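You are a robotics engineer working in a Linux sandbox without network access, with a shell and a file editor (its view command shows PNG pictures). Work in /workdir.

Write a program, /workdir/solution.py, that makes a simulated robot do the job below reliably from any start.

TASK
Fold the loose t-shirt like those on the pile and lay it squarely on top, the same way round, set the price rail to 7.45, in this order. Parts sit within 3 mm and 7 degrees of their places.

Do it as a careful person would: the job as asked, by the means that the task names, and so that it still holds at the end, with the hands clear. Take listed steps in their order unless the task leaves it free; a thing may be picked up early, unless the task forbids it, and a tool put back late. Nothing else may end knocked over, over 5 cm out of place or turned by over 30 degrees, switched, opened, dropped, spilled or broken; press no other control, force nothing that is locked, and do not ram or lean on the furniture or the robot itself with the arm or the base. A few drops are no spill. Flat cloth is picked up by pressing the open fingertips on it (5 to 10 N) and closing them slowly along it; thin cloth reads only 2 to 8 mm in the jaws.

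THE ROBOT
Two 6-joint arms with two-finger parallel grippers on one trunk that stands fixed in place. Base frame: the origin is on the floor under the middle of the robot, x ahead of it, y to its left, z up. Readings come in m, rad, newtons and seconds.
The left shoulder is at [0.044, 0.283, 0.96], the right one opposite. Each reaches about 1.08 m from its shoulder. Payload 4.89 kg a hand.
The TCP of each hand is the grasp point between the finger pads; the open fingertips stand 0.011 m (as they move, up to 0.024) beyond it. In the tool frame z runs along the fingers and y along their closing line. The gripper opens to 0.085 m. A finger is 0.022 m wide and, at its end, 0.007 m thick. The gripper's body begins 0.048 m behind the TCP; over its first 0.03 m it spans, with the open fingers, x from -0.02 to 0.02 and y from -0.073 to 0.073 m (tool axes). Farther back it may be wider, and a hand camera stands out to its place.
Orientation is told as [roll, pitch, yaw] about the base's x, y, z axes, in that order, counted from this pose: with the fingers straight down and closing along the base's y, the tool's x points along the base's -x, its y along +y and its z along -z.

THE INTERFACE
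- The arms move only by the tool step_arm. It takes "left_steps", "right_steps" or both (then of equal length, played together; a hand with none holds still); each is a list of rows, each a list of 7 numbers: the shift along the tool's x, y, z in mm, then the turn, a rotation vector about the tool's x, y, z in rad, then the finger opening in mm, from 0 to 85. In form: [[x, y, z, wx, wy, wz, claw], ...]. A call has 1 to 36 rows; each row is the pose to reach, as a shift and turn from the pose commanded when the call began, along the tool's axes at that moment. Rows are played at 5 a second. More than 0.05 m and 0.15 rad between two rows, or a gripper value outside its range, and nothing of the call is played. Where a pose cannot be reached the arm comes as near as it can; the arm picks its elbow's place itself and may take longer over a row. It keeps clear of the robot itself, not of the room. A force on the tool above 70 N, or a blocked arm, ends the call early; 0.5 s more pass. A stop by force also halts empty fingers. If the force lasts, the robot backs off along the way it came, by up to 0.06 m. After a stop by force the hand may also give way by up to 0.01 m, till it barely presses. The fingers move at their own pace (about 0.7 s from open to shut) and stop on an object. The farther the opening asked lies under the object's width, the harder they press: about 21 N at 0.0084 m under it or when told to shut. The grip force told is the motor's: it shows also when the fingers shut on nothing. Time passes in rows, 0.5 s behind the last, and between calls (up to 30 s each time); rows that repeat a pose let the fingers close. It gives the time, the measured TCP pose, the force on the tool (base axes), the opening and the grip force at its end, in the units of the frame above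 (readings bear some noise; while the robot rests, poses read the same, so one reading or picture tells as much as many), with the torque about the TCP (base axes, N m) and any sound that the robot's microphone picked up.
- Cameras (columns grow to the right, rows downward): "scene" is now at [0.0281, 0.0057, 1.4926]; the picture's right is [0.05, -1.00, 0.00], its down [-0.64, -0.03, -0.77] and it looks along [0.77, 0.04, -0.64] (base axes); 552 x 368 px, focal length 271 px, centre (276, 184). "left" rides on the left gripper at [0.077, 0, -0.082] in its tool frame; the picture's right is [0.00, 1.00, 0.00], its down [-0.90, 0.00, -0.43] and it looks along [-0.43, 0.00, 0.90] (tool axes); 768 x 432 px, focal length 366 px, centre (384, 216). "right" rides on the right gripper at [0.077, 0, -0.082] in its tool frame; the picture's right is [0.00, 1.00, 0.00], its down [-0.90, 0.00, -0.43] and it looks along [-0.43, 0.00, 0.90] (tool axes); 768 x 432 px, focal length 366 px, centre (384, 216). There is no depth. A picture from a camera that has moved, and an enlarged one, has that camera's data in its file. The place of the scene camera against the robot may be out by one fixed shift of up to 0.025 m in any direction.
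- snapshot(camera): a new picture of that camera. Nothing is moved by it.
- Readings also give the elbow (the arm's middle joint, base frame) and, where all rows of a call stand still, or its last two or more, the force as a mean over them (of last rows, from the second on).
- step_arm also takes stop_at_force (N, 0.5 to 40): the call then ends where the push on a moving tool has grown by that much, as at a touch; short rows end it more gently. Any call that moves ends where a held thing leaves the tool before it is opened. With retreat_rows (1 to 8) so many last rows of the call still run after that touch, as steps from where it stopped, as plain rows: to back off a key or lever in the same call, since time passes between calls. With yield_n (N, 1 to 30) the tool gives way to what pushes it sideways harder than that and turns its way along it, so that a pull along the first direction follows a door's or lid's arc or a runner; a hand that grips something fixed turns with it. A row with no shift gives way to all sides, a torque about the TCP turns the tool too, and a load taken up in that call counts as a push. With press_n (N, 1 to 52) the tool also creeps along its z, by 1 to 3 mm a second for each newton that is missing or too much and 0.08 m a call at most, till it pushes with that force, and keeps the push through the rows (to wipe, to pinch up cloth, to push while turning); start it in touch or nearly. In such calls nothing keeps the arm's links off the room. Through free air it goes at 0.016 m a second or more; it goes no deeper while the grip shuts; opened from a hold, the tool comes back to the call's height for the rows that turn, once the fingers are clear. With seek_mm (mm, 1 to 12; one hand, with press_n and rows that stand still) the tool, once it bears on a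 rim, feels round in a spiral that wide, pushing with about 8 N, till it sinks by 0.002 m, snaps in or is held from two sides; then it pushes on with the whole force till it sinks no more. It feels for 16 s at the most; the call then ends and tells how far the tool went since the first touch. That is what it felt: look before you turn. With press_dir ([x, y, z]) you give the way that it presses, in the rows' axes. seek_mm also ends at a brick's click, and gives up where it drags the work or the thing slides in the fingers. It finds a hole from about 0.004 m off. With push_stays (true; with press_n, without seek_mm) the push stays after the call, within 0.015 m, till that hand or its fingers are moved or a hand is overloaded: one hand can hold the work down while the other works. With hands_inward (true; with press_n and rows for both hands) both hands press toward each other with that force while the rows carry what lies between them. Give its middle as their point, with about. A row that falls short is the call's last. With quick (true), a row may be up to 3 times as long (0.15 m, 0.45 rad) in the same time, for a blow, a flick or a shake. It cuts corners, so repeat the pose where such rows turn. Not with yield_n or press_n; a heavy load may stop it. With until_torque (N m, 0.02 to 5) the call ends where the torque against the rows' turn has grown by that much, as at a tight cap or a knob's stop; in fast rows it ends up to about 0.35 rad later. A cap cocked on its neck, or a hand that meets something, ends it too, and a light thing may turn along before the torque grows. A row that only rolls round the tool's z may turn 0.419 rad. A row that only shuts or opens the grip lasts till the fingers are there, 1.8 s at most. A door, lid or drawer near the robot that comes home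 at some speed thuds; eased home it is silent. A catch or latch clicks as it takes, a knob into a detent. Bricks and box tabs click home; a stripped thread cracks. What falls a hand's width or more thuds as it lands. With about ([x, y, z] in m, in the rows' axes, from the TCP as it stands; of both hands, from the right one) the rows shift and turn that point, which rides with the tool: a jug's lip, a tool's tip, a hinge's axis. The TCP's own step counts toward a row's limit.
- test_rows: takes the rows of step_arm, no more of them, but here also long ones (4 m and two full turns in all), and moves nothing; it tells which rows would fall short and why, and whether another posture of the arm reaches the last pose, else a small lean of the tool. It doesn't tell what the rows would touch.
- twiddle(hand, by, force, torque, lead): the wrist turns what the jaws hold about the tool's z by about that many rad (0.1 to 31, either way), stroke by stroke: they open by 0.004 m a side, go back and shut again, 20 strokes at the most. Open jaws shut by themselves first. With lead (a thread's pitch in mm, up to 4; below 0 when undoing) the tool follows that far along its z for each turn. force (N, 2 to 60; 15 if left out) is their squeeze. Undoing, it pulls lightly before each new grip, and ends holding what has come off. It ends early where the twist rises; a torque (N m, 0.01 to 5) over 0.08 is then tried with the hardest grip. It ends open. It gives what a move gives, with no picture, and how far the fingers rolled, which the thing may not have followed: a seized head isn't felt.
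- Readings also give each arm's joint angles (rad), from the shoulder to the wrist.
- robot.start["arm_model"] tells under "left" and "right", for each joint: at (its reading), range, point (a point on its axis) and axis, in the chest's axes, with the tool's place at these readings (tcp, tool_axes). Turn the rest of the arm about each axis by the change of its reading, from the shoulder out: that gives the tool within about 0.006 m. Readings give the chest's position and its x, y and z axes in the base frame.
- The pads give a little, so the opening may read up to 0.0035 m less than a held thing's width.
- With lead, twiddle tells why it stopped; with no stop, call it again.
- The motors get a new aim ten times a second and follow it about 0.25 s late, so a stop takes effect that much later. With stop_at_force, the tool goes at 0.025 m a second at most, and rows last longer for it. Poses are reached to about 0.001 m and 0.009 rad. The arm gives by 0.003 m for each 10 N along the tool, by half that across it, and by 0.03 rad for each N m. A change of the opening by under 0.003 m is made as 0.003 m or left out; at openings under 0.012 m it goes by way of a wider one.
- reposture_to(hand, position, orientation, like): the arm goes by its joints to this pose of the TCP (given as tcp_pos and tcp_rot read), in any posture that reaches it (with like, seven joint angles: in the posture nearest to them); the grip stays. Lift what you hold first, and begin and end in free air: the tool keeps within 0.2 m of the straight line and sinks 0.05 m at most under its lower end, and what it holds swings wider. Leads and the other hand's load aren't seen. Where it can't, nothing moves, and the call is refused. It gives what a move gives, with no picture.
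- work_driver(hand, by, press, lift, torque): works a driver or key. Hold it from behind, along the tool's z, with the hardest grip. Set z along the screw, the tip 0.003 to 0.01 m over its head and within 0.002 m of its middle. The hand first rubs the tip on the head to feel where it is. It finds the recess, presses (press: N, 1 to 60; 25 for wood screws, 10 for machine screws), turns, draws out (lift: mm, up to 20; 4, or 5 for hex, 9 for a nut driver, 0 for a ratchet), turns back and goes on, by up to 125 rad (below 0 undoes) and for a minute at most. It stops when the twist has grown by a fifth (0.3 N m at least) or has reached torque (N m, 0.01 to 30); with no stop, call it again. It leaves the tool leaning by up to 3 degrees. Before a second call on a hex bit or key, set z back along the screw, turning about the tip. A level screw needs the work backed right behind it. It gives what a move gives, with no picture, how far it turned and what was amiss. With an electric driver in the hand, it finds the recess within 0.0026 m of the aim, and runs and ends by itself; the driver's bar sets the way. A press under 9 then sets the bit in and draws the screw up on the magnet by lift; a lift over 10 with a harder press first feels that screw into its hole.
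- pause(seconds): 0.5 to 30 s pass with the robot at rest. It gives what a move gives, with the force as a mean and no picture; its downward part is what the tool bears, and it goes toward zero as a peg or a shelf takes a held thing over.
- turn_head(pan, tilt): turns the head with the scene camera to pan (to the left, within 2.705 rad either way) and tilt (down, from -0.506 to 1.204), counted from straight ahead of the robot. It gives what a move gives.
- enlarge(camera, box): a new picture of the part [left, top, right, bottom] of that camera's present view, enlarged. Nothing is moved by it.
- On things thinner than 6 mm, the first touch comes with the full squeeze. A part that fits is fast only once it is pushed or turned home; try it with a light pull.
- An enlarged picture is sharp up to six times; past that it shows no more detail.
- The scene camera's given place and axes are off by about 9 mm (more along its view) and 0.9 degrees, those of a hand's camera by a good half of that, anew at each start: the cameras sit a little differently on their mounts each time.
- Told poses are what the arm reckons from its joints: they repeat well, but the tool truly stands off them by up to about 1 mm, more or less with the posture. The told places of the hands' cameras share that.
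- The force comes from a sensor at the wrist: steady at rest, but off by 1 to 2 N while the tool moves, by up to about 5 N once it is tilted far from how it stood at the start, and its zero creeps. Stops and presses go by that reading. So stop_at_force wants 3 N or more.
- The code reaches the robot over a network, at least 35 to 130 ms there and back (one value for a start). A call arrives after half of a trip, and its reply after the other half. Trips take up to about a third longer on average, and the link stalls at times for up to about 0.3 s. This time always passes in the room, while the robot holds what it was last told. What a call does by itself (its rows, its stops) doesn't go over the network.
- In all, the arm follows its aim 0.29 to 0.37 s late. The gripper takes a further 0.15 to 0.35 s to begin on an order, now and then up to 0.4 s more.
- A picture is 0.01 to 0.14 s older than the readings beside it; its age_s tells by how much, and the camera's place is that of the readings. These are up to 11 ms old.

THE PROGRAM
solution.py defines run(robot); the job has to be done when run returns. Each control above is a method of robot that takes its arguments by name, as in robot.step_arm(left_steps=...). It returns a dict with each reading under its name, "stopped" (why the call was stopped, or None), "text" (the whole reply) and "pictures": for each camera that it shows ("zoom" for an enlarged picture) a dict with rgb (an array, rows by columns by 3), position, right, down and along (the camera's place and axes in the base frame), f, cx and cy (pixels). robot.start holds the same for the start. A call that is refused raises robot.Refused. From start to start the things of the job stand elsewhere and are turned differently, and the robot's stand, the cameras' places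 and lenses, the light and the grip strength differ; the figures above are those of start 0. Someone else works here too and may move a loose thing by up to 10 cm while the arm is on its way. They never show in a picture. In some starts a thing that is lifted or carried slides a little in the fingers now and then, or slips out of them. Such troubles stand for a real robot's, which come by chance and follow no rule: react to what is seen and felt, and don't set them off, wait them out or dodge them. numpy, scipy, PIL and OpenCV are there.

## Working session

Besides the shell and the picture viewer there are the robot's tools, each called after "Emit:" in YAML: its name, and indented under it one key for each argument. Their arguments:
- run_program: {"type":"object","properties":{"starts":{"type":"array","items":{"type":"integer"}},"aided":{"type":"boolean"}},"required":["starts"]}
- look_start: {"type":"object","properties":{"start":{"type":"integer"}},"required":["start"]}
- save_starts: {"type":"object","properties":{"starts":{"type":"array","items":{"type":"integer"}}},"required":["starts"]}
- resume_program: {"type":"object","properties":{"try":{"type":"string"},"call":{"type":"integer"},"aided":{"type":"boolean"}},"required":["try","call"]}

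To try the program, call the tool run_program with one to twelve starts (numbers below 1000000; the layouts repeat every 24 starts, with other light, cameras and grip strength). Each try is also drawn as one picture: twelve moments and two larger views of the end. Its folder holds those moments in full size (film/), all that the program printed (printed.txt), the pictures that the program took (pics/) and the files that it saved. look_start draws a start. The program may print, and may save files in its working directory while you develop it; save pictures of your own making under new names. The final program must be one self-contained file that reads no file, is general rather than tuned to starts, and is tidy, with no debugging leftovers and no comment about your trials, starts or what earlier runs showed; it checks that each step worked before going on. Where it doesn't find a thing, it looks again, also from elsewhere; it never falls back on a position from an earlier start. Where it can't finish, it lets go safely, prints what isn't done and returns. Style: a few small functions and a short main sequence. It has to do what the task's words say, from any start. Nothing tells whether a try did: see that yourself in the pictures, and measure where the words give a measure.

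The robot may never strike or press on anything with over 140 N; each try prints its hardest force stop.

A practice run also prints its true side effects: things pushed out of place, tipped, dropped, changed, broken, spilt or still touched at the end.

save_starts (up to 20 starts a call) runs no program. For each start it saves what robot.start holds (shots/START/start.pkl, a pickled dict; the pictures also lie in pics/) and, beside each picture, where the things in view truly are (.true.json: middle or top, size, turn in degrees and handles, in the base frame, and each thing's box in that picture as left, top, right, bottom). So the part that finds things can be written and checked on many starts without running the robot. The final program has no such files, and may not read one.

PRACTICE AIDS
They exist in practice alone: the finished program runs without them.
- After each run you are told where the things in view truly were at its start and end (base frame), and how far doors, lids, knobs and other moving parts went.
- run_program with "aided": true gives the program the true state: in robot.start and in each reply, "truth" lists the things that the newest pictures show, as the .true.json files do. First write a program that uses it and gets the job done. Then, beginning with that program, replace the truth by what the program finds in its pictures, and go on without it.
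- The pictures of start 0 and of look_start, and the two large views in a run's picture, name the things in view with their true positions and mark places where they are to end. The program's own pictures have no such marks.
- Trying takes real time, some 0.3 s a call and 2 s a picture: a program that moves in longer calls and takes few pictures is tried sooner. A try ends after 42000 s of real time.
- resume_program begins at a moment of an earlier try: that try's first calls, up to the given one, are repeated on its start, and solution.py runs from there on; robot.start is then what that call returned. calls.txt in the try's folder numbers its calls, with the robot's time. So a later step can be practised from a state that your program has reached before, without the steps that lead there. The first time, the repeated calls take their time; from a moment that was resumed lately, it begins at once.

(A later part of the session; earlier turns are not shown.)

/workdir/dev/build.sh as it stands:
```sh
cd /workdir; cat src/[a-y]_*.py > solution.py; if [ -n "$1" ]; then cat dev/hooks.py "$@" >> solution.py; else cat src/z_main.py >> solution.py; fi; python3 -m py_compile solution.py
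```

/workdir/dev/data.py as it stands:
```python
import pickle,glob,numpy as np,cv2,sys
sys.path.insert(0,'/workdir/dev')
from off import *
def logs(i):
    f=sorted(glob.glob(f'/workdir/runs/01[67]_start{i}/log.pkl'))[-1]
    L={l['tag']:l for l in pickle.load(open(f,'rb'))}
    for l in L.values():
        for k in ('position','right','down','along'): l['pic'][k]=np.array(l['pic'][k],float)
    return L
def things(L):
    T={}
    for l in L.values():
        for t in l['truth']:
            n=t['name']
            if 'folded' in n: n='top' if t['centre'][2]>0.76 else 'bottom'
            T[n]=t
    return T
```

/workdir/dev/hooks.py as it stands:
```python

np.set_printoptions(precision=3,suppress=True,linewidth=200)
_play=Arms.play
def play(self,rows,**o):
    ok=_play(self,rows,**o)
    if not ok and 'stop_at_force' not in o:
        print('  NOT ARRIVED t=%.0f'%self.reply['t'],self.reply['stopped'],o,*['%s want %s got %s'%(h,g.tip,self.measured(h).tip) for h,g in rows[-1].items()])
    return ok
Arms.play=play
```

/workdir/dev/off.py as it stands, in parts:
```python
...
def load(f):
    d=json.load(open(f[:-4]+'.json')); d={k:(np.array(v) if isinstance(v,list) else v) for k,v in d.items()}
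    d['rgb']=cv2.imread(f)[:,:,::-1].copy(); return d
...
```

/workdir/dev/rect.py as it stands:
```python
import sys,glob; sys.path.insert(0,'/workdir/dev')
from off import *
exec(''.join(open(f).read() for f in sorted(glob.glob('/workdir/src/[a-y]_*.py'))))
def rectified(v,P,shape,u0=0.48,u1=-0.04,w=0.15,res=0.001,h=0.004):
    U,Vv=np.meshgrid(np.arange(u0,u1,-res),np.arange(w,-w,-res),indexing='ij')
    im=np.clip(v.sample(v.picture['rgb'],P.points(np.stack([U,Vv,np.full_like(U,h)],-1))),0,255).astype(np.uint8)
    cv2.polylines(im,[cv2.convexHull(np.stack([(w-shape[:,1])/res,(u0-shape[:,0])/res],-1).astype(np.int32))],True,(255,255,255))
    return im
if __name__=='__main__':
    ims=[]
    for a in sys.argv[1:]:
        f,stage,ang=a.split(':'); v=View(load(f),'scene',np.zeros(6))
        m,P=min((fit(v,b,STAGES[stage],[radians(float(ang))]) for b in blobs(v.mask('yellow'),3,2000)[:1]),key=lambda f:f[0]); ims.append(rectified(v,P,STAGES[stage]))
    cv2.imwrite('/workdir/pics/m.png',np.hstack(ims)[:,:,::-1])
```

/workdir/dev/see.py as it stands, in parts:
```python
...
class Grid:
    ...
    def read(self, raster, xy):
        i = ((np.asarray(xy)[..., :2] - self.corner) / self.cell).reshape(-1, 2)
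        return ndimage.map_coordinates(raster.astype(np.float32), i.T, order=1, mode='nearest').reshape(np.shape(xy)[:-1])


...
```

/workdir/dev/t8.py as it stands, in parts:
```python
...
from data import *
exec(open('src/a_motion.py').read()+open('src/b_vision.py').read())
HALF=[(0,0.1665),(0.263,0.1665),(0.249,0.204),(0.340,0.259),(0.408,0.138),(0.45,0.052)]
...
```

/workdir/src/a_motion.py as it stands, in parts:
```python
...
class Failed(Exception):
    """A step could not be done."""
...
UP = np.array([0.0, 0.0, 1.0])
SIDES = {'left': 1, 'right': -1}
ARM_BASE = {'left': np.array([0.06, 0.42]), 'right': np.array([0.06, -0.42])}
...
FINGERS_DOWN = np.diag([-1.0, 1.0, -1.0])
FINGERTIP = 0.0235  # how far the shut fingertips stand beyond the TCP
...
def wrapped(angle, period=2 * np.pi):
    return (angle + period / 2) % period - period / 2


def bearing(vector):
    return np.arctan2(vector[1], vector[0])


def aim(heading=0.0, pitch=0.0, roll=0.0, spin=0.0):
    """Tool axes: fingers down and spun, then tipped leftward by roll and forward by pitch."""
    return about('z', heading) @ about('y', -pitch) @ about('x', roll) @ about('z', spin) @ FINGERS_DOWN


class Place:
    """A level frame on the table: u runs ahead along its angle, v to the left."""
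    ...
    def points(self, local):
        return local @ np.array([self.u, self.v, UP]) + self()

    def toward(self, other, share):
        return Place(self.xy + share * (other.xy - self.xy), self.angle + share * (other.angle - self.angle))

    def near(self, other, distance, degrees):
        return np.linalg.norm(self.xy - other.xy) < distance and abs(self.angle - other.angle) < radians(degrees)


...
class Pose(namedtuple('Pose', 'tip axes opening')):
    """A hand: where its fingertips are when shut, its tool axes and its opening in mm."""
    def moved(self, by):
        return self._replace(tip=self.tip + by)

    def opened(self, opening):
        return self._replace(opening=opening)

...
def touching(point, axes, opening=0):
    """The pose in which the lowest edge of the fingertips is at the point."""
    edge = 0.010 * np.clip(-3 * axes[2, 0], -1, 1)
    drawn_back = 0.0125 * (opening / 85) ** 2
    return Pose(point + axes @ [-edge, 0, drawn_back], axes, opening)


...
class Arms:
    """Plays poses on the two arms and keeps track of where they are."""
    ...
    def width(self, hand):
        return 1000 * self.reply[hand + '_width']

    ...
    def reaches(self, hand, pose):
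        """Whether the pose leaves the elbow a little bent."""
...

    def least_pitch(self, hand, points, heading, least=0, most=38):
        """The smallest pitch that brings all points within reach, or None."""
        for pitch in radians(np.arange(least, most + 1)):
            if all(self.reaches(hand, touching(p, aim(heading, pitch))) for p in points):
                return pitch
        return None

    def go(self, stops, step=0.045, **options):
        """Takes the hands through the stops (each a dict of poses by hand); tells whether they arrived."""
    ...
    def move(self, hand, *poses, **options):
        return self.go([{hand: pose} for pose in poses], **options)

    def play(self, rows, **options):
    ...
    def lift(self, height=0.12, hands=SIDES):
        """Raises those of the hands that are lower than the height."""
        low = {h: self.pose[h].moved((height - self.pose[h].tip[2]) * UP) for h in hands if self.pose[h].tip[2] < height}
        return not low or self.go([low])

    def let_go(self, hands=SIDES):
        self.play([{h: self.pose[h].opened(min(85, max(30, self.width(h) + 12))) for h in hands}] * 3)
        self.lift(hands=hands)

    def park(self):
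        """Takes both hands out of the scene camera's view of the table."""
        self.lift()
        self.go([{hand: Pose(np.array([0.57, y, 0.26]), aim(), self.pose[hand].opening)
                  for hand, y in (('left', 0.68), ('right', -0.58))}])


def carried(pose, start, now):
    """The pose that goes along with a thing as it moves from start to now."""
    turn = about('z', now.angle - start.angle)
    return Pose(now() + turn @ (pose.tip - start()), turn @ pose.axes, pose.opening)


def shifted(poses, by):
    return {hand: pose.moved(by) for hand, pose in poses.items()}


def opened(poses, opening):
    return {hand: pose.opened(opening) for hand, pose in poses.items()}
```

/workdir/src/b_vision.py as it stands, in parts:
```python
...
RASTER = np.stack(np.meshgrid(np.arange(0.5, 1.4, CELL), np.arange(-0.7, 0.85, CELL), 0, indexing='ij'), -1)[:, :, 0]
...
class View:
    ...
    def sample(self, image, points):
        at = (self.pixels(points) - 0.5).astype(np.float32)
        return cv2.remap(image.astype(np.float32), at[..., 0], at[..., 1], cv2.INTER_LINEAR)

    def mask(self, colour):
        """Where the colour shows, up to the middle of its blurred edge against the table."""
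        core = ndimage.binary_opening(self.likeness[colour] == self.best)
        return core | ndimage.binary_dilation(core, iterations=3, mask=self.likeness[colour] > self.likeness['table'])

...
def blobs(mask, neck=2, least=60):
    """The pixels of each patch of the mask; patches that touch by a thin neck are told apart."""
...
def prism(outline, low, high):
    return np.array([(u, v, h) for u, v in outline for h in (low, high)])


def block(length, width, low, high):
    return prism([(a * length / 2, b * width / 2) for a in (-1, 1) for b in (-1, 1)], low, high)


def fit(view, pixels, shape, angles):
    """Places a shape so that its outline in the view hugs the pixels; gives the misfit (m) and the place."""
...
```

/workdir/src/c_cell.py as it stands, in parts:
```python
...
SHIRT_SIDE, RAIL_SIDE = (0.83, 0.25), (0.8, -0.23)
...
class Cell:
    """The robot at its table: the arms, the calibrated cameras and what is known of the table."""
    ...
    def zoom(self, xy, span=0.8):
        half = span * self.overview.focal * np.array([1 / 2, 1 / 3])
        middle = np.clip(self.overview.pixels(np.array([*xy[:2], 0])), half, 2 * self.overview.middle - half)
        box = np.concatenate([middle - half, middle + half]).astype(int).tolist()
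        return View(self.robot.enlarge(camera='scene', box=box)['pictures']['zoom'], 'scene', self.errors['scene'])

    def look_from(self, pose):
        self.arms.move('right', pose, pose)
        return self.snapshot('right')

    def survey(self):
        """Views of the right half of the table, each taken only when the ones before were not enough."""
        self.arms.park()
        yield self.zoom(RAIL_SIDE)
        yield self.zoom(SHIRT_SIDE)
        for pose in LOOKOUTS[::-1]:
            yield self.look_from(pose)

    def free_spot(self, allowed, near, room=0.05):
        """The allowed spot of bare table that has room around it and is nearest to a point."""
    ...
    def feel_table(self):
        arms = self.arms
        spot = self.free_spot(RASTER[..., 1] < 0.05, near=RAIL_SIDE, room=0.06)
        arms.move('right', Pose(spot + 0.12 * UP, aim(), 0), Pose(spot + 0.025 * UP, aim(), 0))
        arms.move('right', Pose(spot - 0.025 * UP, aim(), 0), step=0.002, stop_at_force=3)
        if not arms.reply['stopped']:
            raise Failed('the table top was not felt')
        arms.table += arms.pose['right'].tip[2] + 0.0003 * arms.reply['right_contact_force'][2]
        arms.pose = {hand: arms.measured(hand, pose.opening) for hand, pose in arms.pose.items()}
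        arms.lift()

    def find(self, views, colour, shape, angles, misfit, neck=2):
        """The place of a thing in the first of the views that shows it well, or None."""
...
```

View /workdir/pics/m.png

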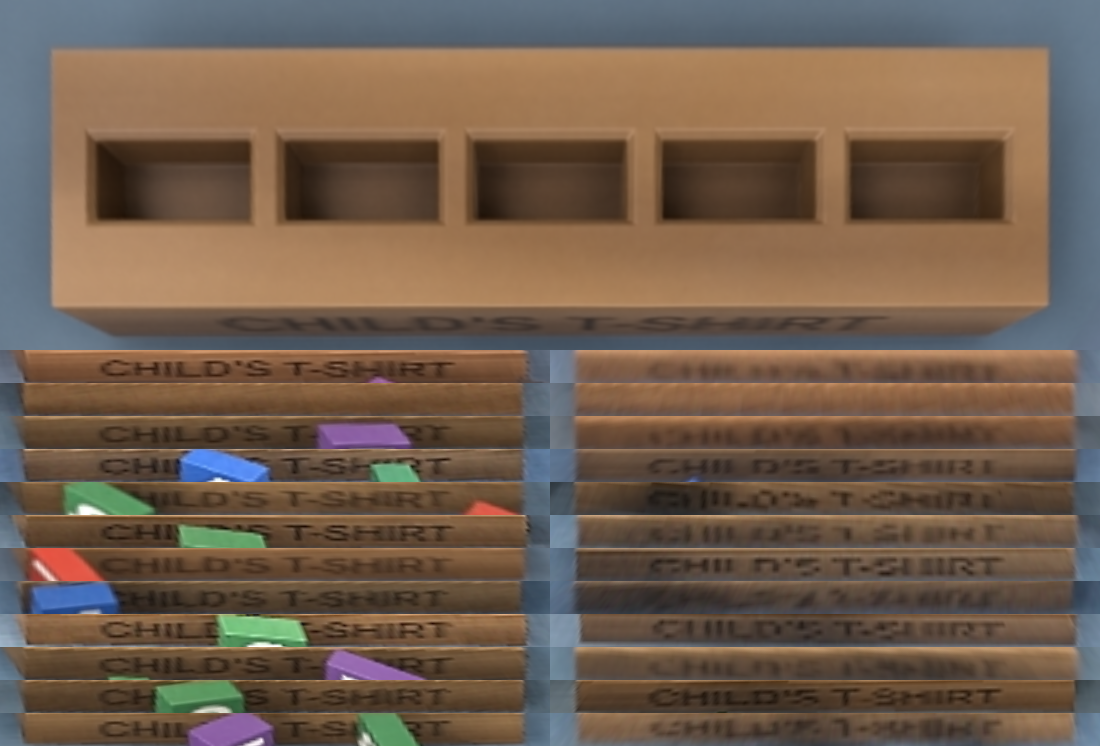

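```bash
cd /workdir; python3 - <<'E'
s=open('src/a_motion.py').read()
a=s.index("    def least_pitch("); b=s.index("    def go(")
s=s[:a]+'''    def least_pitch(self, hand, poses_at, most=38):
        """The smallest pitch at which all the poses that go with it are within reach, or None."""
        return next((pitch for pitch in radians(np.arange(most + 1))
                     if all(self.reaches(hand, pose) for pose in poses_at(pitch))), None)

'''+s[b:]
open('src/a_motion.py','w').write(s)
E
cat > src/d_shirt.py <<'E'
# ---------------------------------------------------------------- handling cloth

def vee(frame, u, height, pitch=0, opening=0, apart=0.066):
    """Both hands side by side at u, leaning outward, their jaws closing along u."""
    return {hand: Pose(frame(u, side * apart, height), aim(frame.angle, radians(pitch), radians(-20 * side), -np.pi / 2), opening)
            for hand, side in SIDES.items()}


def approach(cell, poses):
    cell.arms.lift()
    cell.arms.go([shifted(poses, 0.09 * UP)])
    return cell.arms.go([shifted(poses, 0.008 * UP)])


def slide(cell, hand, point, heading, path, force):
    """Presses the open fingertips on a thing and draws it over the table along a path of places."""
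    arms = cell.arms

    def poses_at(pitch):
        return [carried(touching(point, aim(heading, pitch), 85), path[0], place) for place in path]

    pitch = arms.least_pitch(hand, poses_at)
    if approach(cell, {hand: poses_at(radians(38) if pitch is None else pitch)[0]}):
        places = [path[0]] * 4
        for a, b in zip(path, path[1:]):
            count = 1 + int(max(np.linalg.norm(b.xy - a.xy) / 0.015, abs(b.angle - a.angle) / 0.135))
            places += [a.toward(b, i / count) for i in range(1, count + 1)]
        arms.play([{hand: carried(arms.pose[hand], path[0], place)} for place in (places + path[-1:])[:36]], press_n=force)
    arms.lift()


def pinch(cell, poses, inward):
    """Presses the open fingertips on the cloth and shuts them along it, the inner finger standing still."""
    arms = cell.arms
    if not approach(cell, poses):
        return False
    arms.play([{h: arms.pose[h].moved(inward[h] * share * pose.opening / 2000).opened((1 - share) * pose.opening)
                for h, pose in poses.items()} for share in (0, 0, 0, 1 / 3, 2 / 3, 1, 1, 1)], press_n=7)
    return holds_cloth(arms)


def holds_cloth(arms):
    print('   widths', arms.width('left'), arms.width('right'))
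    return all(arms.width(hand) > 1.5 for hand in SIDES)


def release(arms, outward, wipe):
    """Opens the jaws and wipes outward, which lays the pinched edge flat."""
    arms.play([{h: arms.pose[h].moved(out * outward[h] + up * UP).opened(30) for h in SIDES}
               for out, up in [(0, 0), (0.015, 0), (0.015 + wipe / 3, 0), (0.015 + 2 * wipe / 3, 0), (0.015 + wipe, 0),
                               (0.015 + wipe, 0.02), (0.015 + wipe, 0.05), (0.015 + wipe, 0.09)]])


# ---------------------------------------------------------------- folding the shirt

# Half outlines of the shirt, with u from the hem to the collar and v from its middle line.
SPREAD = [(0, 0.1665), (0.249, 0.204), (0.340, 0.259), (0.408, 0.138), (0.45, 0.052)]
FOLDED = [(-0.003, 0.092), (0.44, 0.088), (0.447, 0.055)]
CUFF_GRIP, CUFF_SLANT, HEM_GRIP = (0.318, 0.234), radians(31), (0.011, 0.1565)
PACKET_LENGTH = 0.23


def outline(left, right, thickness):
    return prism(left + [(u, -v) for u, v in right], 0.001, thickness)


STAGES = {'open': outline(SPREAD, SPREAD, 0.003), 'half': outline(SPREAD, FOLDED, 0.004),
          'strip': outline(FOLDED, FOLDED, 0.006), 'packet': block(PACKET_LENGTH, 0.185, 0.002, 0.014)}


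def see_shirt(cell):
    cell.arms.park()
    view = cell.zoom(SHIRT_SIDE)
    return view, max(blobs(view.mask('yellow'), 3, 2000), key=lambda b: view.points(b).mean(0)[1])


def find_shirt(cell, stage, angle):
    view, pixels = see_shirt(cell)
    misfit, place = fit(view, pixels, STAGES[stage], [angle])
    print(stage, 'misfit %.1f' % (misfit * 1000), place.xy.round(3), np.degrees(place.angle).round(1), 't', cell.arms.reply['t'])
    return place


def crowding(shirt):
    """How far left the shirt's middle line passes the robot; the arms get in each other's way if too far."""
    return shirt(-0.32)[1]


def draw_rightward(cell, shirt, grip, limit):
    """Pulls the shirt by its right side, swinging it about a point beyond the collar, until there is room to fold."""
    angle = shirt.angle + (crowding(shirt) - limit) / 0.87
    goal = Place((cell.near_edge + 0.025 + 0.1665 * abs(np.sin(angle)), limit + 0.32 * np.sin(angle)), angle)
    print('   goal', goal.xy, np.degrees(goal.angle))
    slide(cell, 'left', shirt(*grip, 0.004), shirt.angle - np.pi / 2, [shirt, goal], 4)


def fold_side(cell, shirt, side):
    """Takes the cuff and the hem corner of one side and folds them over the back."""
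    arms = cell.arms
    slant = side * CUFF_SLANT
    cuff, hem = shirt(CUFF_GRIP[0], side * CUFF_GRIP[1]), shirt(HEM_GRIP[0], side * HEM_GRIP[1])
    first = arms.least_pitch('left', lambda pitch: [touching(cuff, aim(shirt.angle + slant, pitch))])
    last = arms.least_pitch('left', lambda pitch: [touching(shirt(0.33, -side * 0.05), aim(shirt.angle - slant, pitch))])
    hem_axes = aim(shirt.angle, radians(20))
    if not pinch(cell, {'left': touching(cuff, aim(shirt.angle + slant, first), 46), 'right': touching(hem, hem_axes, 46)},
                 {'left': -side * Place((0, 0), shirt.angle + slant).v, 'right': -side * shirt.v}):
        return arms.let_go()

    def over(u, v, line, share, extra):
        turn, flap = np.pi * share, v - line
        return shirt(u, side * (line + flap * np.cos(turn)), 0.85 * flap * np.sin(turn) + 0.002 + (0.010 + extra) * share)

    arms.go([{'left': touching(over(0.330, 0.214, 0.106, share, 0.003 * (side > 0)),
                               aim(shirt.angle + slant * np.cos(np.pi * share), first + (last - first) * share)),
              'right': touching(over(0.011, 0.1335, 0.092, share, 0), hem_axes)} for share in np.arange(1, 17) / 16])
    holds_cloth(arms)
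    release(arms, {'left': -side * Place((0, 0), shirt.angle - slant).v, 'right': -side * shirt.v}, 0.015)


def take_hem(cell, shirt):
    """Scoops up the hem that hangs over the table's edge and shuts the jaws on its faces."""
    edge = Place((cell.near_edge, shirt.xy[1] + np.tan(shirt.angle) * (cell.near_edge - shirt.xy[0])), 0)

    def lower_finger_at(u, height, opening, pitch=70):
        poses = vee(edge, u, height, pitch, opening)
        across = np.cos(radians(pitch)) * edge.u + np.sin(radians(pitch)) * UP
        return {h: p.moved(across * opening / 2000 + 0.0125 * (opening / 85) ** 2 * p.axes[:, 2]) for h, p in poses.items()}

    cell.arms.go([lower_finger_at(-0.08, 0.1, 75, 30), lower_finger_at(-0.055, -0.042, 75)])
    cell.arms.go([lower_finger_at(-0.009, -0.042, 75), lower_finger_at(-0.009, -0.002, 70)], step=0.012)
    cell.arms.play([lower_finger_at(-0.009, 0, opening) for opening in (55, 40, 25, 10, 0, 0, 0)])
    return edge if holds_cloth(cell.arms) else None


def fold_hem(cell, shirt):
    """Draws the strip back by its hem and lays the hem on the shoulders."""
    arms, reach = cell.arms, 0.18
    edge = take_hem(cell, shirt)
    if not edge:
        return arms.let_go()
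    crease = Place(edge(0.02), 0)
    arc = [vee(crease, -reach * np.cos(turn) - 0.02 * i / 20, reach * np.sin(turn) * (1 - 0.12 * min(1, i / 8)) + 0.018 * i / 20,
               25 * max(0, 1 - i / 6), apart=0.0665) for i, turn in enumerate(np.linspace(radians(30), np.pi, 21))]
    arms.go([vee(edge, -0.012, 0.03, 65), arc[0]], step=0.015)
    arms.go(arc[1:])
    holds_cloth(arms)
    release(arms, dict.fromkeys(SIDES, crease.u), 0.02)


def turn_packet(cell, packet):
    """Turns the folded shirt on the table so that its crease points away from the robot."""
    clear = Place((cell.near_edge + 0.16, 0.2), packet.angle)
    turn = 1.13 * (radians(165) - packet.angle)
    slide(cell, 'left', packet(0, 0, 0.015), radians(-10) - turn / 2, [packet, clear, Place(clear.xy, packet.angle + turn)], 5)


def find_crease(cell, packet):
    """The middle of the packet's crease, with u pointing out of the packet."""
    view, pixels = see_shirt(cell)
    rough = Place(packet.xy, packet.angle - np.pi)
    u, v = ((view.points(pixels, 0.010) - rough()) @ np.array([rough.u, rough.v]).T).T
    middle = np.mean(np.percentile(v[u > u.max() - 0.05], [0.5, 99.5]))
    left, right = (u[abs(v - middle - side * 0.06) < 0.012].max() for side in (1, -1))
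    print('   crease', left, right, middle, 'length', np.ptp(u), 'width', np.ptp(v))
    return Place(rough((left + right) / 2, middle), rough.angle + np.arctan2(right - left, 0.12))


E
cat > src/e_pile.py <<'E'
# ---------------------------------------------------------------- the pile

PILE_HEIGHT = 0.042
PILE = np.array([(u, side * v, height - below) for side in (1, -1) for below in (0, 0.021) for u, v, height in
                 [(0.110, 0.050, 0.027), (0.088, 0.088, 0.032), (-0.012, 0.093, 0.034), (-0.105, 0.084, 0.027), (-0.116, 0.062, 0.027)]])
FULL_PILE = np.vstack([PILE, PILE + 0.021 * UP])


def find_pile(cell, shape=PILE):
    pile = cell.find(cell.survey(), 'yellow', shape, radians([-30, 0, 30]), 0.006 if shape is PILE else 0.015, neck=3)
    if not pile:
        raise Failed('the pile was not found')
    print('pile', pile.xy, np.degrees(pile.angle), 't', cell.arms.reply['t'])
    return pile


def laying_path(pile):
    """The hands' way from where the hanging collar meets the pile's far edge to where the crease lies down."""
    return [vee(pile, u, PILE_HEIGHT + height, pitch, apart=0.0665)
            for u, height, pitch in [(0.11, 0.235, 58), (0.105, 0.195, 55), (-0.09, 0.014, 45)]]


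def can_lay(arms, pile, spare=0.0):
    beyond = Place(pile(spare), pile.angle)
    return all(arms.reaches(hand, pose) for poses in laying_path(beyond) for hand, pose in poses.items())


def bring_pile_near(cell, home):
    """Draws the pile by the least amount that lets both hands lay the shirt on it."""
    easy = Place((min(home.xy[0], 0.95), 0.0), np.clip(home.angle, radians(-5), radians(15)))
    pile = home
    for _ in range(4):
        if can_lay(cell.arms, pile):
            return pile
        goal = next((p for p in (pile.toward(easy, share) for share in np.linspace(0, 1, 21)) if can_lay(cell.arms, p, 0.012)), easy)
        print('   goal', goal.xy, np.degrees(goal.angle))
        slide(cell, 'right', pile(-0.01, 0, PILE_HEIGHT - 0.004), 0.1, [pile, pile.toward(goal, 1.1)], 10)
        pile = find_pile(cell)
    raise Failed('the pile could not be brought within reach')


def lay_on_pile(cell, crease, pile):
    """Lifts the packet by its crease and lays it face up on the pile."""
    arms = cell.arms
    grips = {h: touching(p.tip, p.axes, 56) for h, p in vee(crease, -0.008, 0).items()}
    if not pinch(cell, grips, dict.fromkeys(SIDES, -crease.u)):
        return arms.let_go()
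    arms.go([vee(crease, u, height, pitch, apart=0.0665) for u, height, pitch in
             [(-0.04, 0.04, 0), (-0.10, 0.17, 10), (-0.14, 0.29, 30)]], step=0.02)
    far, *down = laying_path(pile)
    arms.go([far] * 4, step=0.02)
    cell.zoom(pile(0.15), 0.6)
    holds_cloth(arms)
    arms.go(down + down[-1:], step=0.012)
    arms.go([vee(pile, u, PILE_HEIGHT + height, 45, 30) for u, height in [(-0.09, 0.014), (-0.097, 0.018), (-0.15, 0.04)]], step=0.012)
    arms.lift(0.16)


def push_pile(cell, pile, goal):
    """Pushes the bottom of the pile toward the goal with the side of a fingertip, off centre to turn it."""
    arms = cell.arms
    way = Place(pile.xy, bearing(goal.xy - pile.xy))
    distance = min(np.linalg.norm(goal.xy - pile.xy), 0.09)
    aside = np.clip(-0.0064 * (goal.angle - pile.angle) / max(distance, 0.06), -0.025, 0.025)
    line = way.points(np.array([(-back, aside, 0) for back in np.arange(0, 0.2, 0.002)])) - pile()
    back = 0.002 * np.sum((abs(line @ pile.u) < 0.113) & (abs(line @ pile.v) < 0.09)) + 0.011

    def poses_at(pitch):
        axes = aim(way.angle + np.pi / 2, pitch, radians(-12), -np.pi / 2)
        return [Pose(way(u - back, aside, 0.012), axes, 0) for u in (-0.03, distance)]

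    pitch = arms.least_pitch('right', poses_at, 60)
    print('   push', np.degrees(way.angle), distance, aside, back, pitch and np.degrees(pitch))
    start, end = poses_at(radians(60) if pitch is None else pitch)
    arms.move('right', start.moved(0.12 * UP), start)
    arms.move('right', end, step=0.008)
    arms.move('right', end.moved(-0.03 * way.u))
    arms.lift(0.14)


def return_pile(cell, home):
    for _ in range(6):
        pile = find_pile(cell, FULL_PILE)
        if pile.near(home, 0.02, 20):
            return
        push_pile(cell, pile, home)
    raise Failed('the pile is not back in its place')


E
cat > src/f_tiles.py <<'E'
# ---------------------------------------------------------------- the price rail

PRICE = {'green': 'pound sign', 'red': '7', 'black': 'point', 'blue': '4', 'purple': '5'}
TILE, RAIL = block(0.030, 0.015, 0, 0.052), block(0.2, 0.052, 0, 0.026)
RAIL_HEIGHT, POCKET_PITCH, GRIP_HEIGHT = 0.026, 0.038, 0.033
ANY_ANGLE = radians([0, 45, 90, 135])


def find_rail(cell, views):
    """The rail, with u running to the robot's right."""
    rail = cell.find(views, 'wood', RAIL, [-np.pi / 2], 0.003)
    if not rail:
        raise Failed('the price rail was not found')
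    return rail


def reads_rightward(cell):
    """Whether the rail's lettered front is the side that faces the robot."""
    rail = find_rail(cell, cell.survey())
    cell.arms.park()
    view = cell.zoom(rail.xy, 0.5)
    face = view.sample(view.shade, rail.points(np.array([[(u, -0.026, h) for u in np.arange(-0.065, 0.065, 0.001)] for h in (0.009, 0.012, 0.015)])))
    contrast = np.median(abs(face - ndimage.gaussian_filter1d(face, 5)))
    print('label', contrast)
    return contrast > 0.03


def find_tile(cell, colour, views):
    return cell.find(views, colour, TILE, ANY_ANGLE, 0.0018, neck=1)


def over(place, height, opening):
    """The right hand above a tile's place, its jaws closing across the tile's faces."""
    outward = bearing(place.xy - ARM_BASE['right'])
    return Pose(place(0, 0, height), aim(outward + wrapped(place.angle - outward, np.pi)), opening)


def pick_tile(cell, colour, tile):
    """Homes in on the tile with the hand camera, takes it by its faces and lifts it."""
    arms = cell.arms
    for _ in range(5):
        tile = tile or find_tile(cell, colour, cell.survey())
        if not tile:
            break
        arms.lift(0.11, ['right'])
        seen = find_tile(cell, colour, [cell.look_from(over(tile, 0.11, 60))])
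        print('  ', colour, tile.xy, seen and (seen.xy, np.degrees(seen.angle)))
        if seen and np.linalg.norm(seen.xy - tile.xy) < 0.015:
            arms.move('right', over(seen, 0.062, 30))
            if arms.move('right', over(seen, GRIP_HEIGHT, 30), step=0.005, stop_at_force=5):
                arms.move('right', *[over(seen, GRIP_HEIGHT, opening) for opening in (20, 6, 6, 6)])
                arms.lift(0.11, ['right'])
                if holds_tile(arms):
                    return
            arms.let_go(['right'])
            seen = None
        tile = seen
    raise Failed(f'the {PRICE[colour]} tile could not be picked up')


def holds_tile(arms):
    return 10 < arms.width('right') < 18


def set_down(arms, place, floor):
    """Lowers the held tile until it stands on something; gives the height of its foot."""
    arms.move('right', over(place, 0.11, 6), over(place, GRIP_HEIGHT + floor + 0.008, 6))
    arms.move('right', over(place, GRIP_HEIGHT - 0.006, 6), step=0.003, stop_at_force=4)
    return arms.pose['right'].tip[2] - GRIP_HEIGHT


def clear_tiles(cell, pile):
    """Stands the tiles that are in the way of the shirt or the pile aside."""
    def out_of_the_way(x, y):
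        return (y < -0.07) & ((x < min(pile.xy[0], 0.95) - 0.19) | (y < pile.xy[1] - 0.17))

    for colour in PRICE:
        tile = find_tile(cell, colour, cell.survey())
        if tile and not out_of_the_way(*tile.xy):
            spot = cell.free_spot(out_of_the_way(RASTER[..., 0] + 0.01, RASTER[..., 1] + 0.01), tile.xy, 0.04)
            pick_tile(cell, colour, tile)
            print('   parked', spot, set_down(cell.arms, Place(spot, 0), 0))
            cell.arms.let_go(['right'])


def seat_tile(cell, rail, u):
    """Looks at the rail from close by and stands the held tile in the pocket at u."""
    arms = cell.arms
    rail = find_rail(cell, [cell.look_from(Pose(rail(0, 0.035, 0.13), aim(rail.angle + np.pi / 2), 6))])
    foot = set_down(arms, Place(rail(u), rail.angle), RAIL_HEIGHT)
    print('   rail', rail.xy, np.degrees(rail.angle), 'foot', foot, arms.reply['right_contact_force'])
    if foot > RAIL_HEIGHT - 0.006:
        arms.play([{'right': arms.pose['right']}] * 3, press_n=8, seek_mm=4)
        print('   sought', arms.pose['right'].tip[2] - GRIP_HEIGHT, arms.reply['text'][:300])
    arms.let_go(['right'])
    return rail


def set_price(cell, rightward):
    rail = find_rail(cell, cell.survey())
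    for pocket, colour in enumerate(PRICE if rightward else reversed(PRICE)):
        pick_tile(cell, colour, None)
        rail = seat_tile(cell, rail, (pocket - 2) * POCKET_PITCH)


E
cat >> dev/hooks.py <<'E'
_find_shirt=find_shirt
def find_shirt(cell,stage,angle):
    import pickle
    pickle.dump(cell.errors,open('errors.pkl','wb'))
    return _find_shirt(cell,stage,angle)
E
cat > dev/x2.py <<'E'
def run(robot):
    cell=Cell(robot); arms=cell.arms; e=cell.near_edge
    home=find_pile(cell); rightward=reads_rightward(cell)
    clear_tiles(cell,home)
    try:
        shirt=find_shirt(cell,'open',0)
        for k in range(2):
            if crowding(shirt)<0.235: break
            draw_rightward(cell,shirt,(0.16,-0.13),0.2); shirt=find_shirt(cell,'open',shirt.angle)
        fold_side(cell,shirt,-1)
        shirt=find_shirt(cell,'half',shirt.angle)
        for k in range(2):
            if crowding(shirt)<0.065: break
            draw_rightward(cell,shirt,(0.16,-0.06),0.025); shirt=find_shirt(cell,'half',shirt.angle)
        fold_side(cell,shirt,1)
        shirt=find_shirt(cell,'strip',shirt.angle)
        for k in range(2):
            if abs(shirt.xy[0]-e+0.03)<0.007 and abs(shirt.angle)<radians(4): break
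            slide(cell,'left',shirt(0.1,0,0.006),shirt.angle,[shirt,Place((e-0.028,0.17),-0.15*shirt.angle)],4); shirt=find_shirt(cell,'strip',0)
        fold_hem(cell,shirt)
        packet=find_shirt(cell,'packet',0); cell.zoom(packet.xy,0.4)
        turn_packet(cell,packet)
        packet=find_shirt(cell,'packet',radians(165)); cell.zoom(packet.xy,0.4)
        pile=bring_pile_near(cell,home)
        lay_on_pile(cell,find_crease(cell,packet),pile)
        arms.park(); cell.zoom(pile.xy,0.35)
        return_pile(cell,home); cell.zoom(home.xy,0.35)
    except Exception as x:
        import traceback; traceback.print_exc(limit=-1); arms.let_go()
    set_price(cell,rightward)
    arms.park(); cell.zoom(RAIL_SIDE,0.5)
E
bash dev/build.sh dev/x2.py
```

```text
(no output)
```

```bash
cd /workdir; cat > dev/mock.py <<'E'
import sys; sys.path.insert(0,'dev')
from data import *
from rect import *
import rect
np.set_printoptions(precision=3,suppress=True)
class Mock:
    def __init__(s,i):
        s.start=start(i); s.L=logs(i); s.t=0; s.w=3
        s.p={h:(np.array(s.start[h+'_tcp_pos']),aim()) for h in SIDES}; s.g=dict.fromkeys(SIDES,85)
    def step_arm(s,**k):
        for h in SIDES:
            if h+'_steps' in k:
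                R=np.array(k[h+'_steps']); assert 1<=len(R)<=36; R0=np.vstack([np.zeros(7),R])
                assert np.linalg.norm(np.diff(R0[:,:3],axis=0),axis=1).max()<=50,R; assert (R[:,6]>=0).all() and (R[:,6]<=85).all()
                Q=Rotation.from_rotvec(R0[:,3:6]); assert (Q[:-1].inv()*Q[1:]).magnitude().max()<=0.15,(Q[:-1].inv()*Q[1:]).magnitude()
                p,r=s.p[h]
                for row,q in zip(R,Q[1:]):
                    P=Pose(p+r@row[:3]/1000+FINGERTIP*(r@q.as_matrix())[:,2]-0.74*UP,r@q.as_matrix(),0)
                    if not s.arms.reaches(h,P): print('     unreachable',h,P.tip); break
                s.p[h]=(p+r@R[-1,:3]/1000,r@Q[-1].as_matrix()); s.g[h]=R[-1,6]
        s.t+=len(R)*0.2+0.6; d={'t':s.t,'stopped':None,'text':''}
        for h in SIDES: d.update({h+'_tcp_pos':s.p[h][0],h+'_tcp_rot':Rotation.from_matrix(s.p[h][1]@FINGERS_DOWN).as_euler('xyz'),h+'_width':max(s.g[h],s.w)/1000,h+'_contact_force':np.zeros(3)})
        return d
    def enlarge(s,camera,box): return {'pictures':{'zoom':s.L['zl' if box[0]<150 else 'zr']['pic']}}
    def snapshot(s,camera): return {'pictures':{camera:s.L['scene' if camera=='scene' else 'v1']['pic']}}
def mock(i):
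    m=Mock(i); c=Cell.__new__(Cell); c.robot=m; c.arms=m.arms=Arms(m); c.errors,(c.near_edge,c.right_edge)=pickle.load(open('dev/cal.pkl','rb'))[i]
    c.top=np.array([[x,y,0] for x in (c.near_edge,1.25) for y in (c.right_edge,0.8)]); c.overview=c.snapshot('scene'); return c
if __name__=='__main__':
  for i in range(12):
    print('---',i); cell=mock(i); arms=cell.arms; e=cell.near_edge
    home=find_pile(cell); reads_rightward(cell)
    easy = Place((min(home.xy[0], 0.95), 0.0), np.clip(home.angle, radians(-5), radians(15)))
    goal = next((p for p in (home.toward(easy, share) for share in np.linspace(0, 1, 21)) if can_lay(cell.arms, p, 0.012)), None)
    print('goal',goal and (goal.xy,np.degrees(goal.angle))); goal=goal or easy
    slide(cell, 'right', home(-0.01, 0, PILE_HEIGHT - 0.004), 0.1, [home, home.toward(goal, 1.1)], 10)
    if np.linalg.norm(goal.xy-home.xy)>0.01: push_pile(cell,goal,home)
    if i in (0,3):
        shirt=find_shirt(cell,'open',0); draw_rightward(cell,shirt,(0.16,-0.13),0.2); fold_side(cell,Place((e+0.04,0.24),0.1),-1); fold_side(cell,Place((e+0.06,0.12),0.25),1)
        fold_hem(cell,Place((e-0.03,0.17),0)); turn_packet(cell,Place((e+0.12,0.17),0)); find_crease(cell,Place((e+0.16,0.2),2.9))
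        lay_on_pile(cell,Place((e+0.27,0.17),-0.26),goal)
        cell.robot.w=15
        try: clear_tiles(cell,home); set_price(cell,True)
        except Failed as x: print(x)
E
python3 dev/mock.py
```

```text
--- 0
pile [ 0.946 -0.195] 29.914478632129555 t 2.8000000000000003
label 0.073493004
goal None
     unreachable right [0.95  0.015 0.08 ]
   push -90.0 0.09 -0.018510702815928953 0.10099999999999999 None
     unreachable right [0.948 0.024 0.121]
     unreachable right [0.927 0.123 0.012]
open misfit 0.6 [0.633 0.228] 2.1 t 27.400000000000002
   goal [0.631 0.218] 3.1784720350934905
     unreachable left [0.986 0.034 0.091]
     unreachable left [0.986 0.034 0.05 ]
     unreachable left [0.993 0.048 0.009]
   widths 3.0 3.0
     unreachable left [0.995 0.058 0.024]
   widths 3.0 3.0
     unreachable left [0.965 0.275 0.012]
     unreachable left [0.947 0.299 0.12 ]
   widths 3.0 3.0
   widths 3.0 3.0
   widths 3.0 3.0
   widths 3.0 3.0
   crease 0.30626401419913946 0.29021343478890005 0.011236068994295384 length 0.4843050280947284 width 0.49385972361891695
   widths 3.0 3.0
     unreachable right [ 1.069 -0.036  0.277]
   widths 3.0 3.0
     unreachable right [ 1.068 -0.036  0.267]
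   blue [0.688 0.026] (array([0.688, 0.024]), np.float64(3.713526318783009))
   parked [ 0.652 -0.152  0.   ] -0.005999999999999998
   green [ 0.724 -0.429] (array([ 0.724, -0.429]), np.float64(48.42957602952131))
   rail [ 0.726 -0.258] -89.15956579403681 foot -0.005999999999999998 [0. 0. 0.]
   red [ 0.649 -0.093] (array([ 0.649, -0.093]), np.float64(41.09781638792067))
   rail [ 0.726 -0.258] -89.15956579403681 foot -0.005999999999999998 [0. 0. 0.]
   black [ 0.65  -0.343] None
   black [ 0.65  -0.343] None
   black [ 0.65  -0.343] None
   black [ 0.65  -0.343] None
   black [ 0.65  -0.343] None
the point tile could not be picked up
--- 1
pile [ 0.958 -0.076] 2.8558039114753746 t 2.6
label 0.0076618195
goal (array([ 0.953, -0.034]), np.float64(2.8558039114753746))
     unreachable right [ 0.955 -0.029  0.037]
     unreachable right [ 0.955 -0.029  0.079]
   push -84.35923294666529 0.042041726719057794 -0.0 0.103 53.0
     unreachable right [ 0.954 -0.02   0.121]
--- 2
pile [ 1.008 -0.223] -3.722225840814856 t 3.0000000000000004
label 0.07403183
goal (array([0.95, 0.  ]), np.float64(-3.722225840814856))
     unreachable right [0.948 0.025 0.079]
   push -75.32457034533726 0.09 -0.0 0.107 39.0
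     unreachable right [0.945 0.035 0.121]
--- 3
pile [ 0.981 -0.104] -20.41026418720815 t 2.6
label 0.0768249
goal (array([0.95, 0.  ]), np.float64(-5.000000000000001))
     unreachable right [0.95  0.016 0.079]
   push -73.31947544596136 0.09 0.019126033683125338 0.10099999999999999 43.0
     unreachable right [0.948 0.024 0.121]
open misfit 107.3 [0.918 0.146] 12.3 t 26.6
   goal [0.686 0.224] 4.2312452063961805
     unreachable left [0.992 0.174 0.126]
     unreachable left [1.105 0.039 0.049]
     unreachable left [1.105 0.039 0.008]Traceback (most recent call last):
  File "/workdir/dev/mock.py", line 39, in <module>
    shirt=find_shirt(cell,'open',0); draw_rightward(cell,shirt,(0.16,-0.13),0.2); fold_side(cell,Place((e+0.04,0.24),0.1),-1); fold_side(cell,Place((e+0.06,0.12),0.25),1)
                                                                                  ~~~~~~~~~^^^^^^^^^^^^^^^^^^^^^^^^^^^^^^^^^^
  File "<string>", line 547, in fold_side
  File "<string>", line 44, in aim
TypeError: bad operand type for unary -: 'NoneType'
```

```bash
cd /workdir; cat > dev/t10.py <<'E'
from mock import *
arms=mock(0).arms
def ok(pile,pt,roll,u):
    return all(arms.reaches(h,Pose(pile(uu,s*0.0665,hh),aim(pile.angle,radians(p),radians(-roll*s),-np.pi/2),0)) for h,s in SIDES.items() for uu,hh,p in [(u,0.277,pt),(u-0.003,0.237,pt)])
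for pt,roll,u in [(58,20,0.11),(70,20,0.11),(80,20,0.11),(70,28,0.11),(70,20,0.095),(80,20,0.095),(80,28,0.095)]:
  for a in (-10,0,10,20):
    print(pt,roll,u,a,*['%.3f'%max([0]+[x for x in np.arange(0.8,1.1,0.005) if ok(Place((x,y),radians(a)),pt,roll,u)]) for y in (0.05,0,-0.05,-0.1,-0.15,-0.2,-0.25)])
print('press')
for p in (20,30,38,45): print(p,*['%.3f'%max([0]+[x for x in np.arange(0.8,1.2,0.005) if arms.reaches('right',touching(np.array([x,y,0.04]),aim(0.3,radians(p)),85))]) for y in (0.05,0,-0.05,-0.1,-0.15,-0.2,-0.25)])
E
cd /workdir; PYTHONPATH=dev python3 dev/t10.py
```

```text
Traceback (most recent call last):
  File "/workdir/dev/t10.py", line 1, in <module>
    from mock import *
  File "/workdir/dev/mock.py", line 2, in <module>
    from data import *
  File "/workdir/dev/data.py", line 1, in <module>
    import pickle,glob,numpy as np,cv2,sys
ModuleNotFoundError: No module named 'cv2'
```

```bash
cd /workdir; python3 dev/t10.py
```

```text
58 20 0.11 -10 0.965 0.950 0.930 0.910 0.885 0.855 0.820
58 20 0.11 0 0.950 0.970 0.950 0.930 0.905 0.875 0.840
58 20 0.11 10 0.930 0.950 0.965 0.945 0.920 0.890 0.850
58 20 0.11 20 0.905 0.925 0.940 0.950 0.930 0.895 0.855
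70 20 0.11 -10 0.975 0.960 0.940 0.920 0.895 0.865 0.830
70 20 0.11 0 0.960 0.980 0.960 0.940 0.915 0.880 0.845
70 20 0.11 10 0.940 0.960 0.975 0.955 0.925 0.895 0.855
70 20 0.11 20 0.915 0.935 0.950 0.960 0.930 0.895 0.855
80 20 0.11 -10 0.970 0.955 0.935 0.915 0.890 0.860 0.825
80 20 0.11 0 0.955 0.975 0.955 0.935 0.910 0.875 0.840
80 20 0.11 10 0.935 0.955 0.970 0.945 0.920 0.885 0.845
80 20 0.11 20 0.910 0.930 0.940 0.950 0.920 0.885 0.840
70 28 0.11 -10 0.960 0.950 0.935 0.915 0.890 0.865 0.835
70 28 0.11 0 0.960 0.975 0.960 0.940 0.915 0.890 0.855
70 28 0.11 10 0.935 0.950 0.960 0.960 0.935 0.905 0.870
70 28 0.11 20 0.905 0.920 0.930 0.940 0.945 0.915 0.880
70 20 0.095 -10 0.990 0.975 0.955 0.935 0.910 0.880 0.850
70 20 0.095 0 0.975 0.995 0.975 0.955 0.930 0.895 0.860
70 20 0.095 10 0.955 0.975 0.990 0.965 0.940 0.905 0.870
70 20 0.095 20 0.935 0.950 0.965 0.970 0.940 0.905 0.865
80 20 0.095 -10 0.985 0.970 0.955 0.930 0.905 0.880 0.845
80 20 0.095 0 0.970 0.990 0.970 0.950 0.925 0.890 0.855
80 20 0.095 10 0.955 0.970 0.985 0.960 0.930 0.895 0.860
80 20 0.095 20 0.930 0.945 0.955 0.960 0.930 0.895 0.850
80 28 0.095 -10 0.970 0.960 0.945 0.925 0.900 0.875 0.845
80 28 0.095 0 0.970 0.985 0.970 0.950 0.925 0.895 0.865
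80 28 0.095 10 0.945 0.960 0.970 0.970 0.940 0.910 0.875
80 28 0.095 20 0.910 0.925 0.940 0.945 0.950 0.915 0.880
press
20 0.915 0.940 0.965 0.980 1.000 1.010 1.020
30 0.950 0.980 1.000 1.020 1.035 1.045 1.055
38 0.975 1.000 1.025 1.040 1.055 1.070 1.075
45 0.990 1.015 1.040 1.055 1.070 1.085 1.090
```

```bash
cd /workdir; python3 - <<'E'
import re
def sub(f,a,b):
    s=open(f).read(); assert a in s,(f,a); open(f,'w').write(s.replace(a,b))
sub('src/a_motion.py','''are within reach, or None."""''','''are within reach."""''')
sub('src/a_motion.py',"for pose in poses_at(pitch))), None)","for pose in poses_at(pitch))), radians(most))")
sub('src/d_shirt.py',"""    pitch = arms.least_pitch(hand, poses_at)
    if approach(cell, {hand: poses_at(radians(38) if pitch is None else pitch)[0]}):""","""    if approach(cell, {hand: poses_at(arms.least_pitch(hand, poses_at))[0]}):""")
sub('src/e_pile.py',"[(0.11, 0.235, 58), (0.105, 0.195, 55), (-0.09, 0.014, 45)]","[(0.10, 0.235, 68), (0.097, 0.195, 65), (-0.09, 0.014, 45)]")
sub('src/e_pile.py',"easy = Place((min(home.xy[0], 0.95), 0.0), np.clip(home.angle, radians(-5), radians(15)))","easy = Place((min(home.xy[0], 0.95), -0.06), np.clip(home.angle, radians(4), radians(13)))")
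sub('src/e_pile.py',"poses_at(radians(60) if pitch is None else pitch)","poses_at(pitch)")
sub('src/e_pile.py',"arms.move('right', start.moved(0.12 * UP), start)","arms.move('right', start.moved(0.12 * UP - 0.03 * way.v), start)")
sub('src/e_pile.py',"0.1, [pile, pile.toward","0.3, [pile, pile.toward")
sub('src/f_tiles.py',"contrast > 0.03","contrast > 0.025")
sub('dev/mock.py',"easy = Place((min(home.xy[0], 0.95), 0.0), np.clip(home.angle, radians(-5), radians(15)))","easy = Place((min(home.xy[0], 0.95), -0.06), np.clip(home.angle, radians(4), radians(13)))")
sub('dev/mock.py',"0.1, [home","0.3, [home")
sub('dev/mock.py',"if i in (0,3):","if i in (10,):")
E
python3 dev/mock.py 2>&1 | grep -v widths; bash dev/build.sh dev/x2.py
```

```text
--- 0
pile [ 0.946 -0.195] 29.914478632129555 t 2.8000000000000003
label 0.073493004
goal (array([ 0.946, -0.128]), np.float64(21.45723931606478))
     unreachable right [ 0.941 -0.124  0.077]
   push -90.0 0.0677185339466721 -0.01395013512236357 0.103 25.0
     unreachable right [ 0.938 -0.114  0.121]
--- 1
pile [ 0.958 -0.076] 2.8558039114753746 t 2.6
label 0.0076618195
goal (array([ 0.956, -0.074]), np.float64(3.0274333247540683))
     unreachable right [ 0.957 -0.074  0.118]
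     unreachable right [ 0.957 -0.074  0.077]
     unreachable right [ 0.956 -0.071  0.078]
--- 2
pile [ 1.008 -0.223] -3.722225840814856 t 3.0000000000000004
label 0.07403183
goal (array([ 0.953, -0.068]), np.float64(3.6138887079592577))
     unreachable right [ 1.009 -0.218  0.118]
     unreachable right [ 1.009 -0.218  0.077]
   push -70.29375731614388 0.09 0.009105020670546944 0.103 22.0
--- 3
pile [ 0.981 -0.104] -20.41026418720815 t 2.6
label 0.0768249
goal (array([ 0.955, -0.067]), np.float64(0.33846037191877826))
     unreachable right [ 0.983 -0.097  0.119]
     unreachable right [ 0.983 -0.097  0.078]
   push -54.7643215193099 0.04600245681806433 0.025 0.105 14.999999999999998
     unreachable right [0.924 0.02  0.14 ]
--- 4
pile [ 0.915 -0.208] -6.703686611818485 t 3.0000000000000004
label 0.06464505
goal (array([ 0.915, -0.134]), np.float64(-1.3518433059092425))
     unreachable right [ 0.906 -0.127  0.12 ]
   push -90.0 0.07418428698474808 0.008058399688495841 0.10099999999999999 21.0
     unreachable right [ 0.905 -0.119  0.121]
--- 5
pile [ 0.946 -0.248] 5.231325178871763 t 2.4
label 0.07048941
goal (array([ 0.946, -0.098]), np.float64(5.231325178871763))
     unreachable right [ 0.945 -0.083  0.035]
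     unreachable right [ 0.945 -0.083  0.078]
   push -90.0 0.09 -0.0 0.103 36.0
     unreachable right [ 0.943 -0.075  0.121]
--- 6
pile [ 0.966 -0.289] -0.6607208163492636 t 2.6
label 0.056254864
goal (array([ 0.952, -0.083]), np.float64(3.533927918365074))
     unreachable right [ 0.949 -0.059  0.078]
   push -86.01667280742257 0.09 0.005206075120738088 0.10099999999999999 36.0
     unreachable right [ 0.947 -0.052  0.121]
--- 7
pile [ 0.921 -0.096] -5.306054255631185 t 2.2
label 0.06863308
goal (array([ 0.921, -0.096]), np.float64(-5.306054255631185))
     unreachable right [ 0.913 -0.095  0.116]
     unreachable right [ 0.913 -0.095  0.075]
     unreachable right [ 0.913 -0.095  0.077]
--- 8
pile [ 0.914 -0.29 ] 14.071430350603858 t 2.8000000000000003
label 0.076695204
goal (array([ 0.914, -0.163]), np.float64(13.482143657771736))
   push -90.0 0.09 -0.0007313772819988609 0.105 14.999999999999998
--- 9
pile [ 0.945 -0.121] -0.5530050388508595 t 2.6
label 0.08705294
goal (array([ 0.945, -0.09 ]), np.float64(1.7234974805745702))
     unreachable right [ 0.941 -0.085  0.035]
     unreachable right [ 0.941 -0.085  0.077]
   push -90.0 0.030446697912966725 0.004238129535351459 0.103 39.0
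     unreachable right [ 0.939 -0.077  0.121]
--- 10
pile [ 0.952 -0.142] 22.878540649131615 t 2.4
label 0.06947398
goal (array([ 0.952, -0.113]), np.float64(19.42105142193555))
     unreachable right [ 0.948 -0.112  0.077]
   push -88.28455727839437 0.028787163511281886 -0.006436754225792599 0.105 29.999999999999996
     unreachable right [ 0.945 -0.103  0.121]
open misfit 103.6 [0.88  0.223] 13.1 t 23.6
   goal [0.702 0.255] 9.841937216041087
     unreachable left [1.01  0.184 0.11 ]
     unreachable left [1.069 0.117 0.049]
     unreachable left [1.069 0.117 0.008]
     unreachable left [1.038 0.035 0.093]
     unreachable left [1.038 0.035 0.052]
     unreachable left [1.038 0.035 0.011]
     unreachable left [1.046 0.059 0.027]
     unreachable left [1.025 0.28  0.015]
     unreachable left [0.959 0.425 0.086]
     unreachable left [0.97  0.415 0.004]
     unreachable left [0.977 0.408 0.021]
     unreachable right [0.857 0.104 0.018]
     unreachable right [0.864 0.104 0.12 ]
   crease 0.284141778828693 0.24421034289516083 0.07221779145506296 length 0.2886481373376554 width 0.2208152946266954
     unreachable right [0.879 0.08  0.098]
     unreachable right [0.897 0.119 0.047]
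     unreachable right [0.897 0.119 0.006]
     unreachable right [0.867 0.121 0.023]
   red [0.713 0.07 ] (array([0.713, 0.07 ]), np.float64(101.23493219308921))
   parked [ 0.68  -0.082  0.   ] -0.005999999999999998
   black [0.792 0.026] (array([0.79 , 0.025]), np.float64(47.392512416707554))
   parked [ 0.68  -0.082  0.   ] -0.005999999999999998
     unreachable right [0.821 0.044 0.127]
   blue [0.853 0.122] (array([0.852, 0.121]), np.float64(-62.23870436388573))
     unreachable right [0.853 0.122 0.086]
     unreachable right [0.852 0.121 0.057]
     unreachable right [0.852 0.121 0.033]
     unreachable right [0.852 0.121 0.071]
     unreachable right [0.841 0.108 0.11 ]
   parked [ 0.68  -0.082  0.   ] -0.005999999999999998
   purple [ 0.746 -0.012] (array([ 0.746, -0.012]), np.float64(89.72202660369041))
   parked [ 0.68  -0.082  0.   ] -0.005999999999999998
   green [ 0.706 -0.129] (array([ 0.703, -0.128]), np.float64(104.69213618686467))
   rail [ 0.763 -0.166] -89.85061167597013 foot -0.005999999999999998 [0. 0. 0.]
   red [0.713 0.07 ] (array([0.713, 0.07 ]), np.float64(101.23493219308921))
   rail [ 0.763 -0.166] -89.85061167597013 foot -0.005999999999999998 [0. 0. 0.]
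   black [0.792 0.026] (array([0.79 , 0.025]), np.float64(47.392512416707554))
   rail [ 0.763 -0.166] -89.85061167597013 foot -0.005999999999999998 [0. 0. 0.]
     unreachable right [0.821 0.044 0.127]
   blue [0.853 0.122] (array([0.852, 0.121]), np.float64(-62.23870436388573))
     unreachable right [0.853 0.122 0.086]
     unreachable right [0.852 0.121 0.057]
     unreachable right [0.852 0.121 0.033]
     unreachable right [0.852 0.121 0.071]
     unreachable right [0.849 0.102 0.111]
   rail [ 0.763 -0.166] -89.85061167597013 foot -0.005999999999999998 [0. 0. 0.]
   purple [ 0.746 -0.012] (array([ 0.746, -0.012]), np.float64(89.72202660369041))
   rail [ 0.763 -0.166] -89.85061167597013 foot -0.005999999999999998 [0. 0. 0.]
--- 11
pile [ 0.919 -0.182] 21.389486667312106 t 2.8000000000000003
label 0.079392195
goal (array([ 0.919, -0.17 ]), np.float64(20.550538000580897))
   push -90.0 0.012221016101384069 -0.0015618577588987984 0.107 14.999999999999998
     unreachable right [ 0.917 -0.045  0.097]
```

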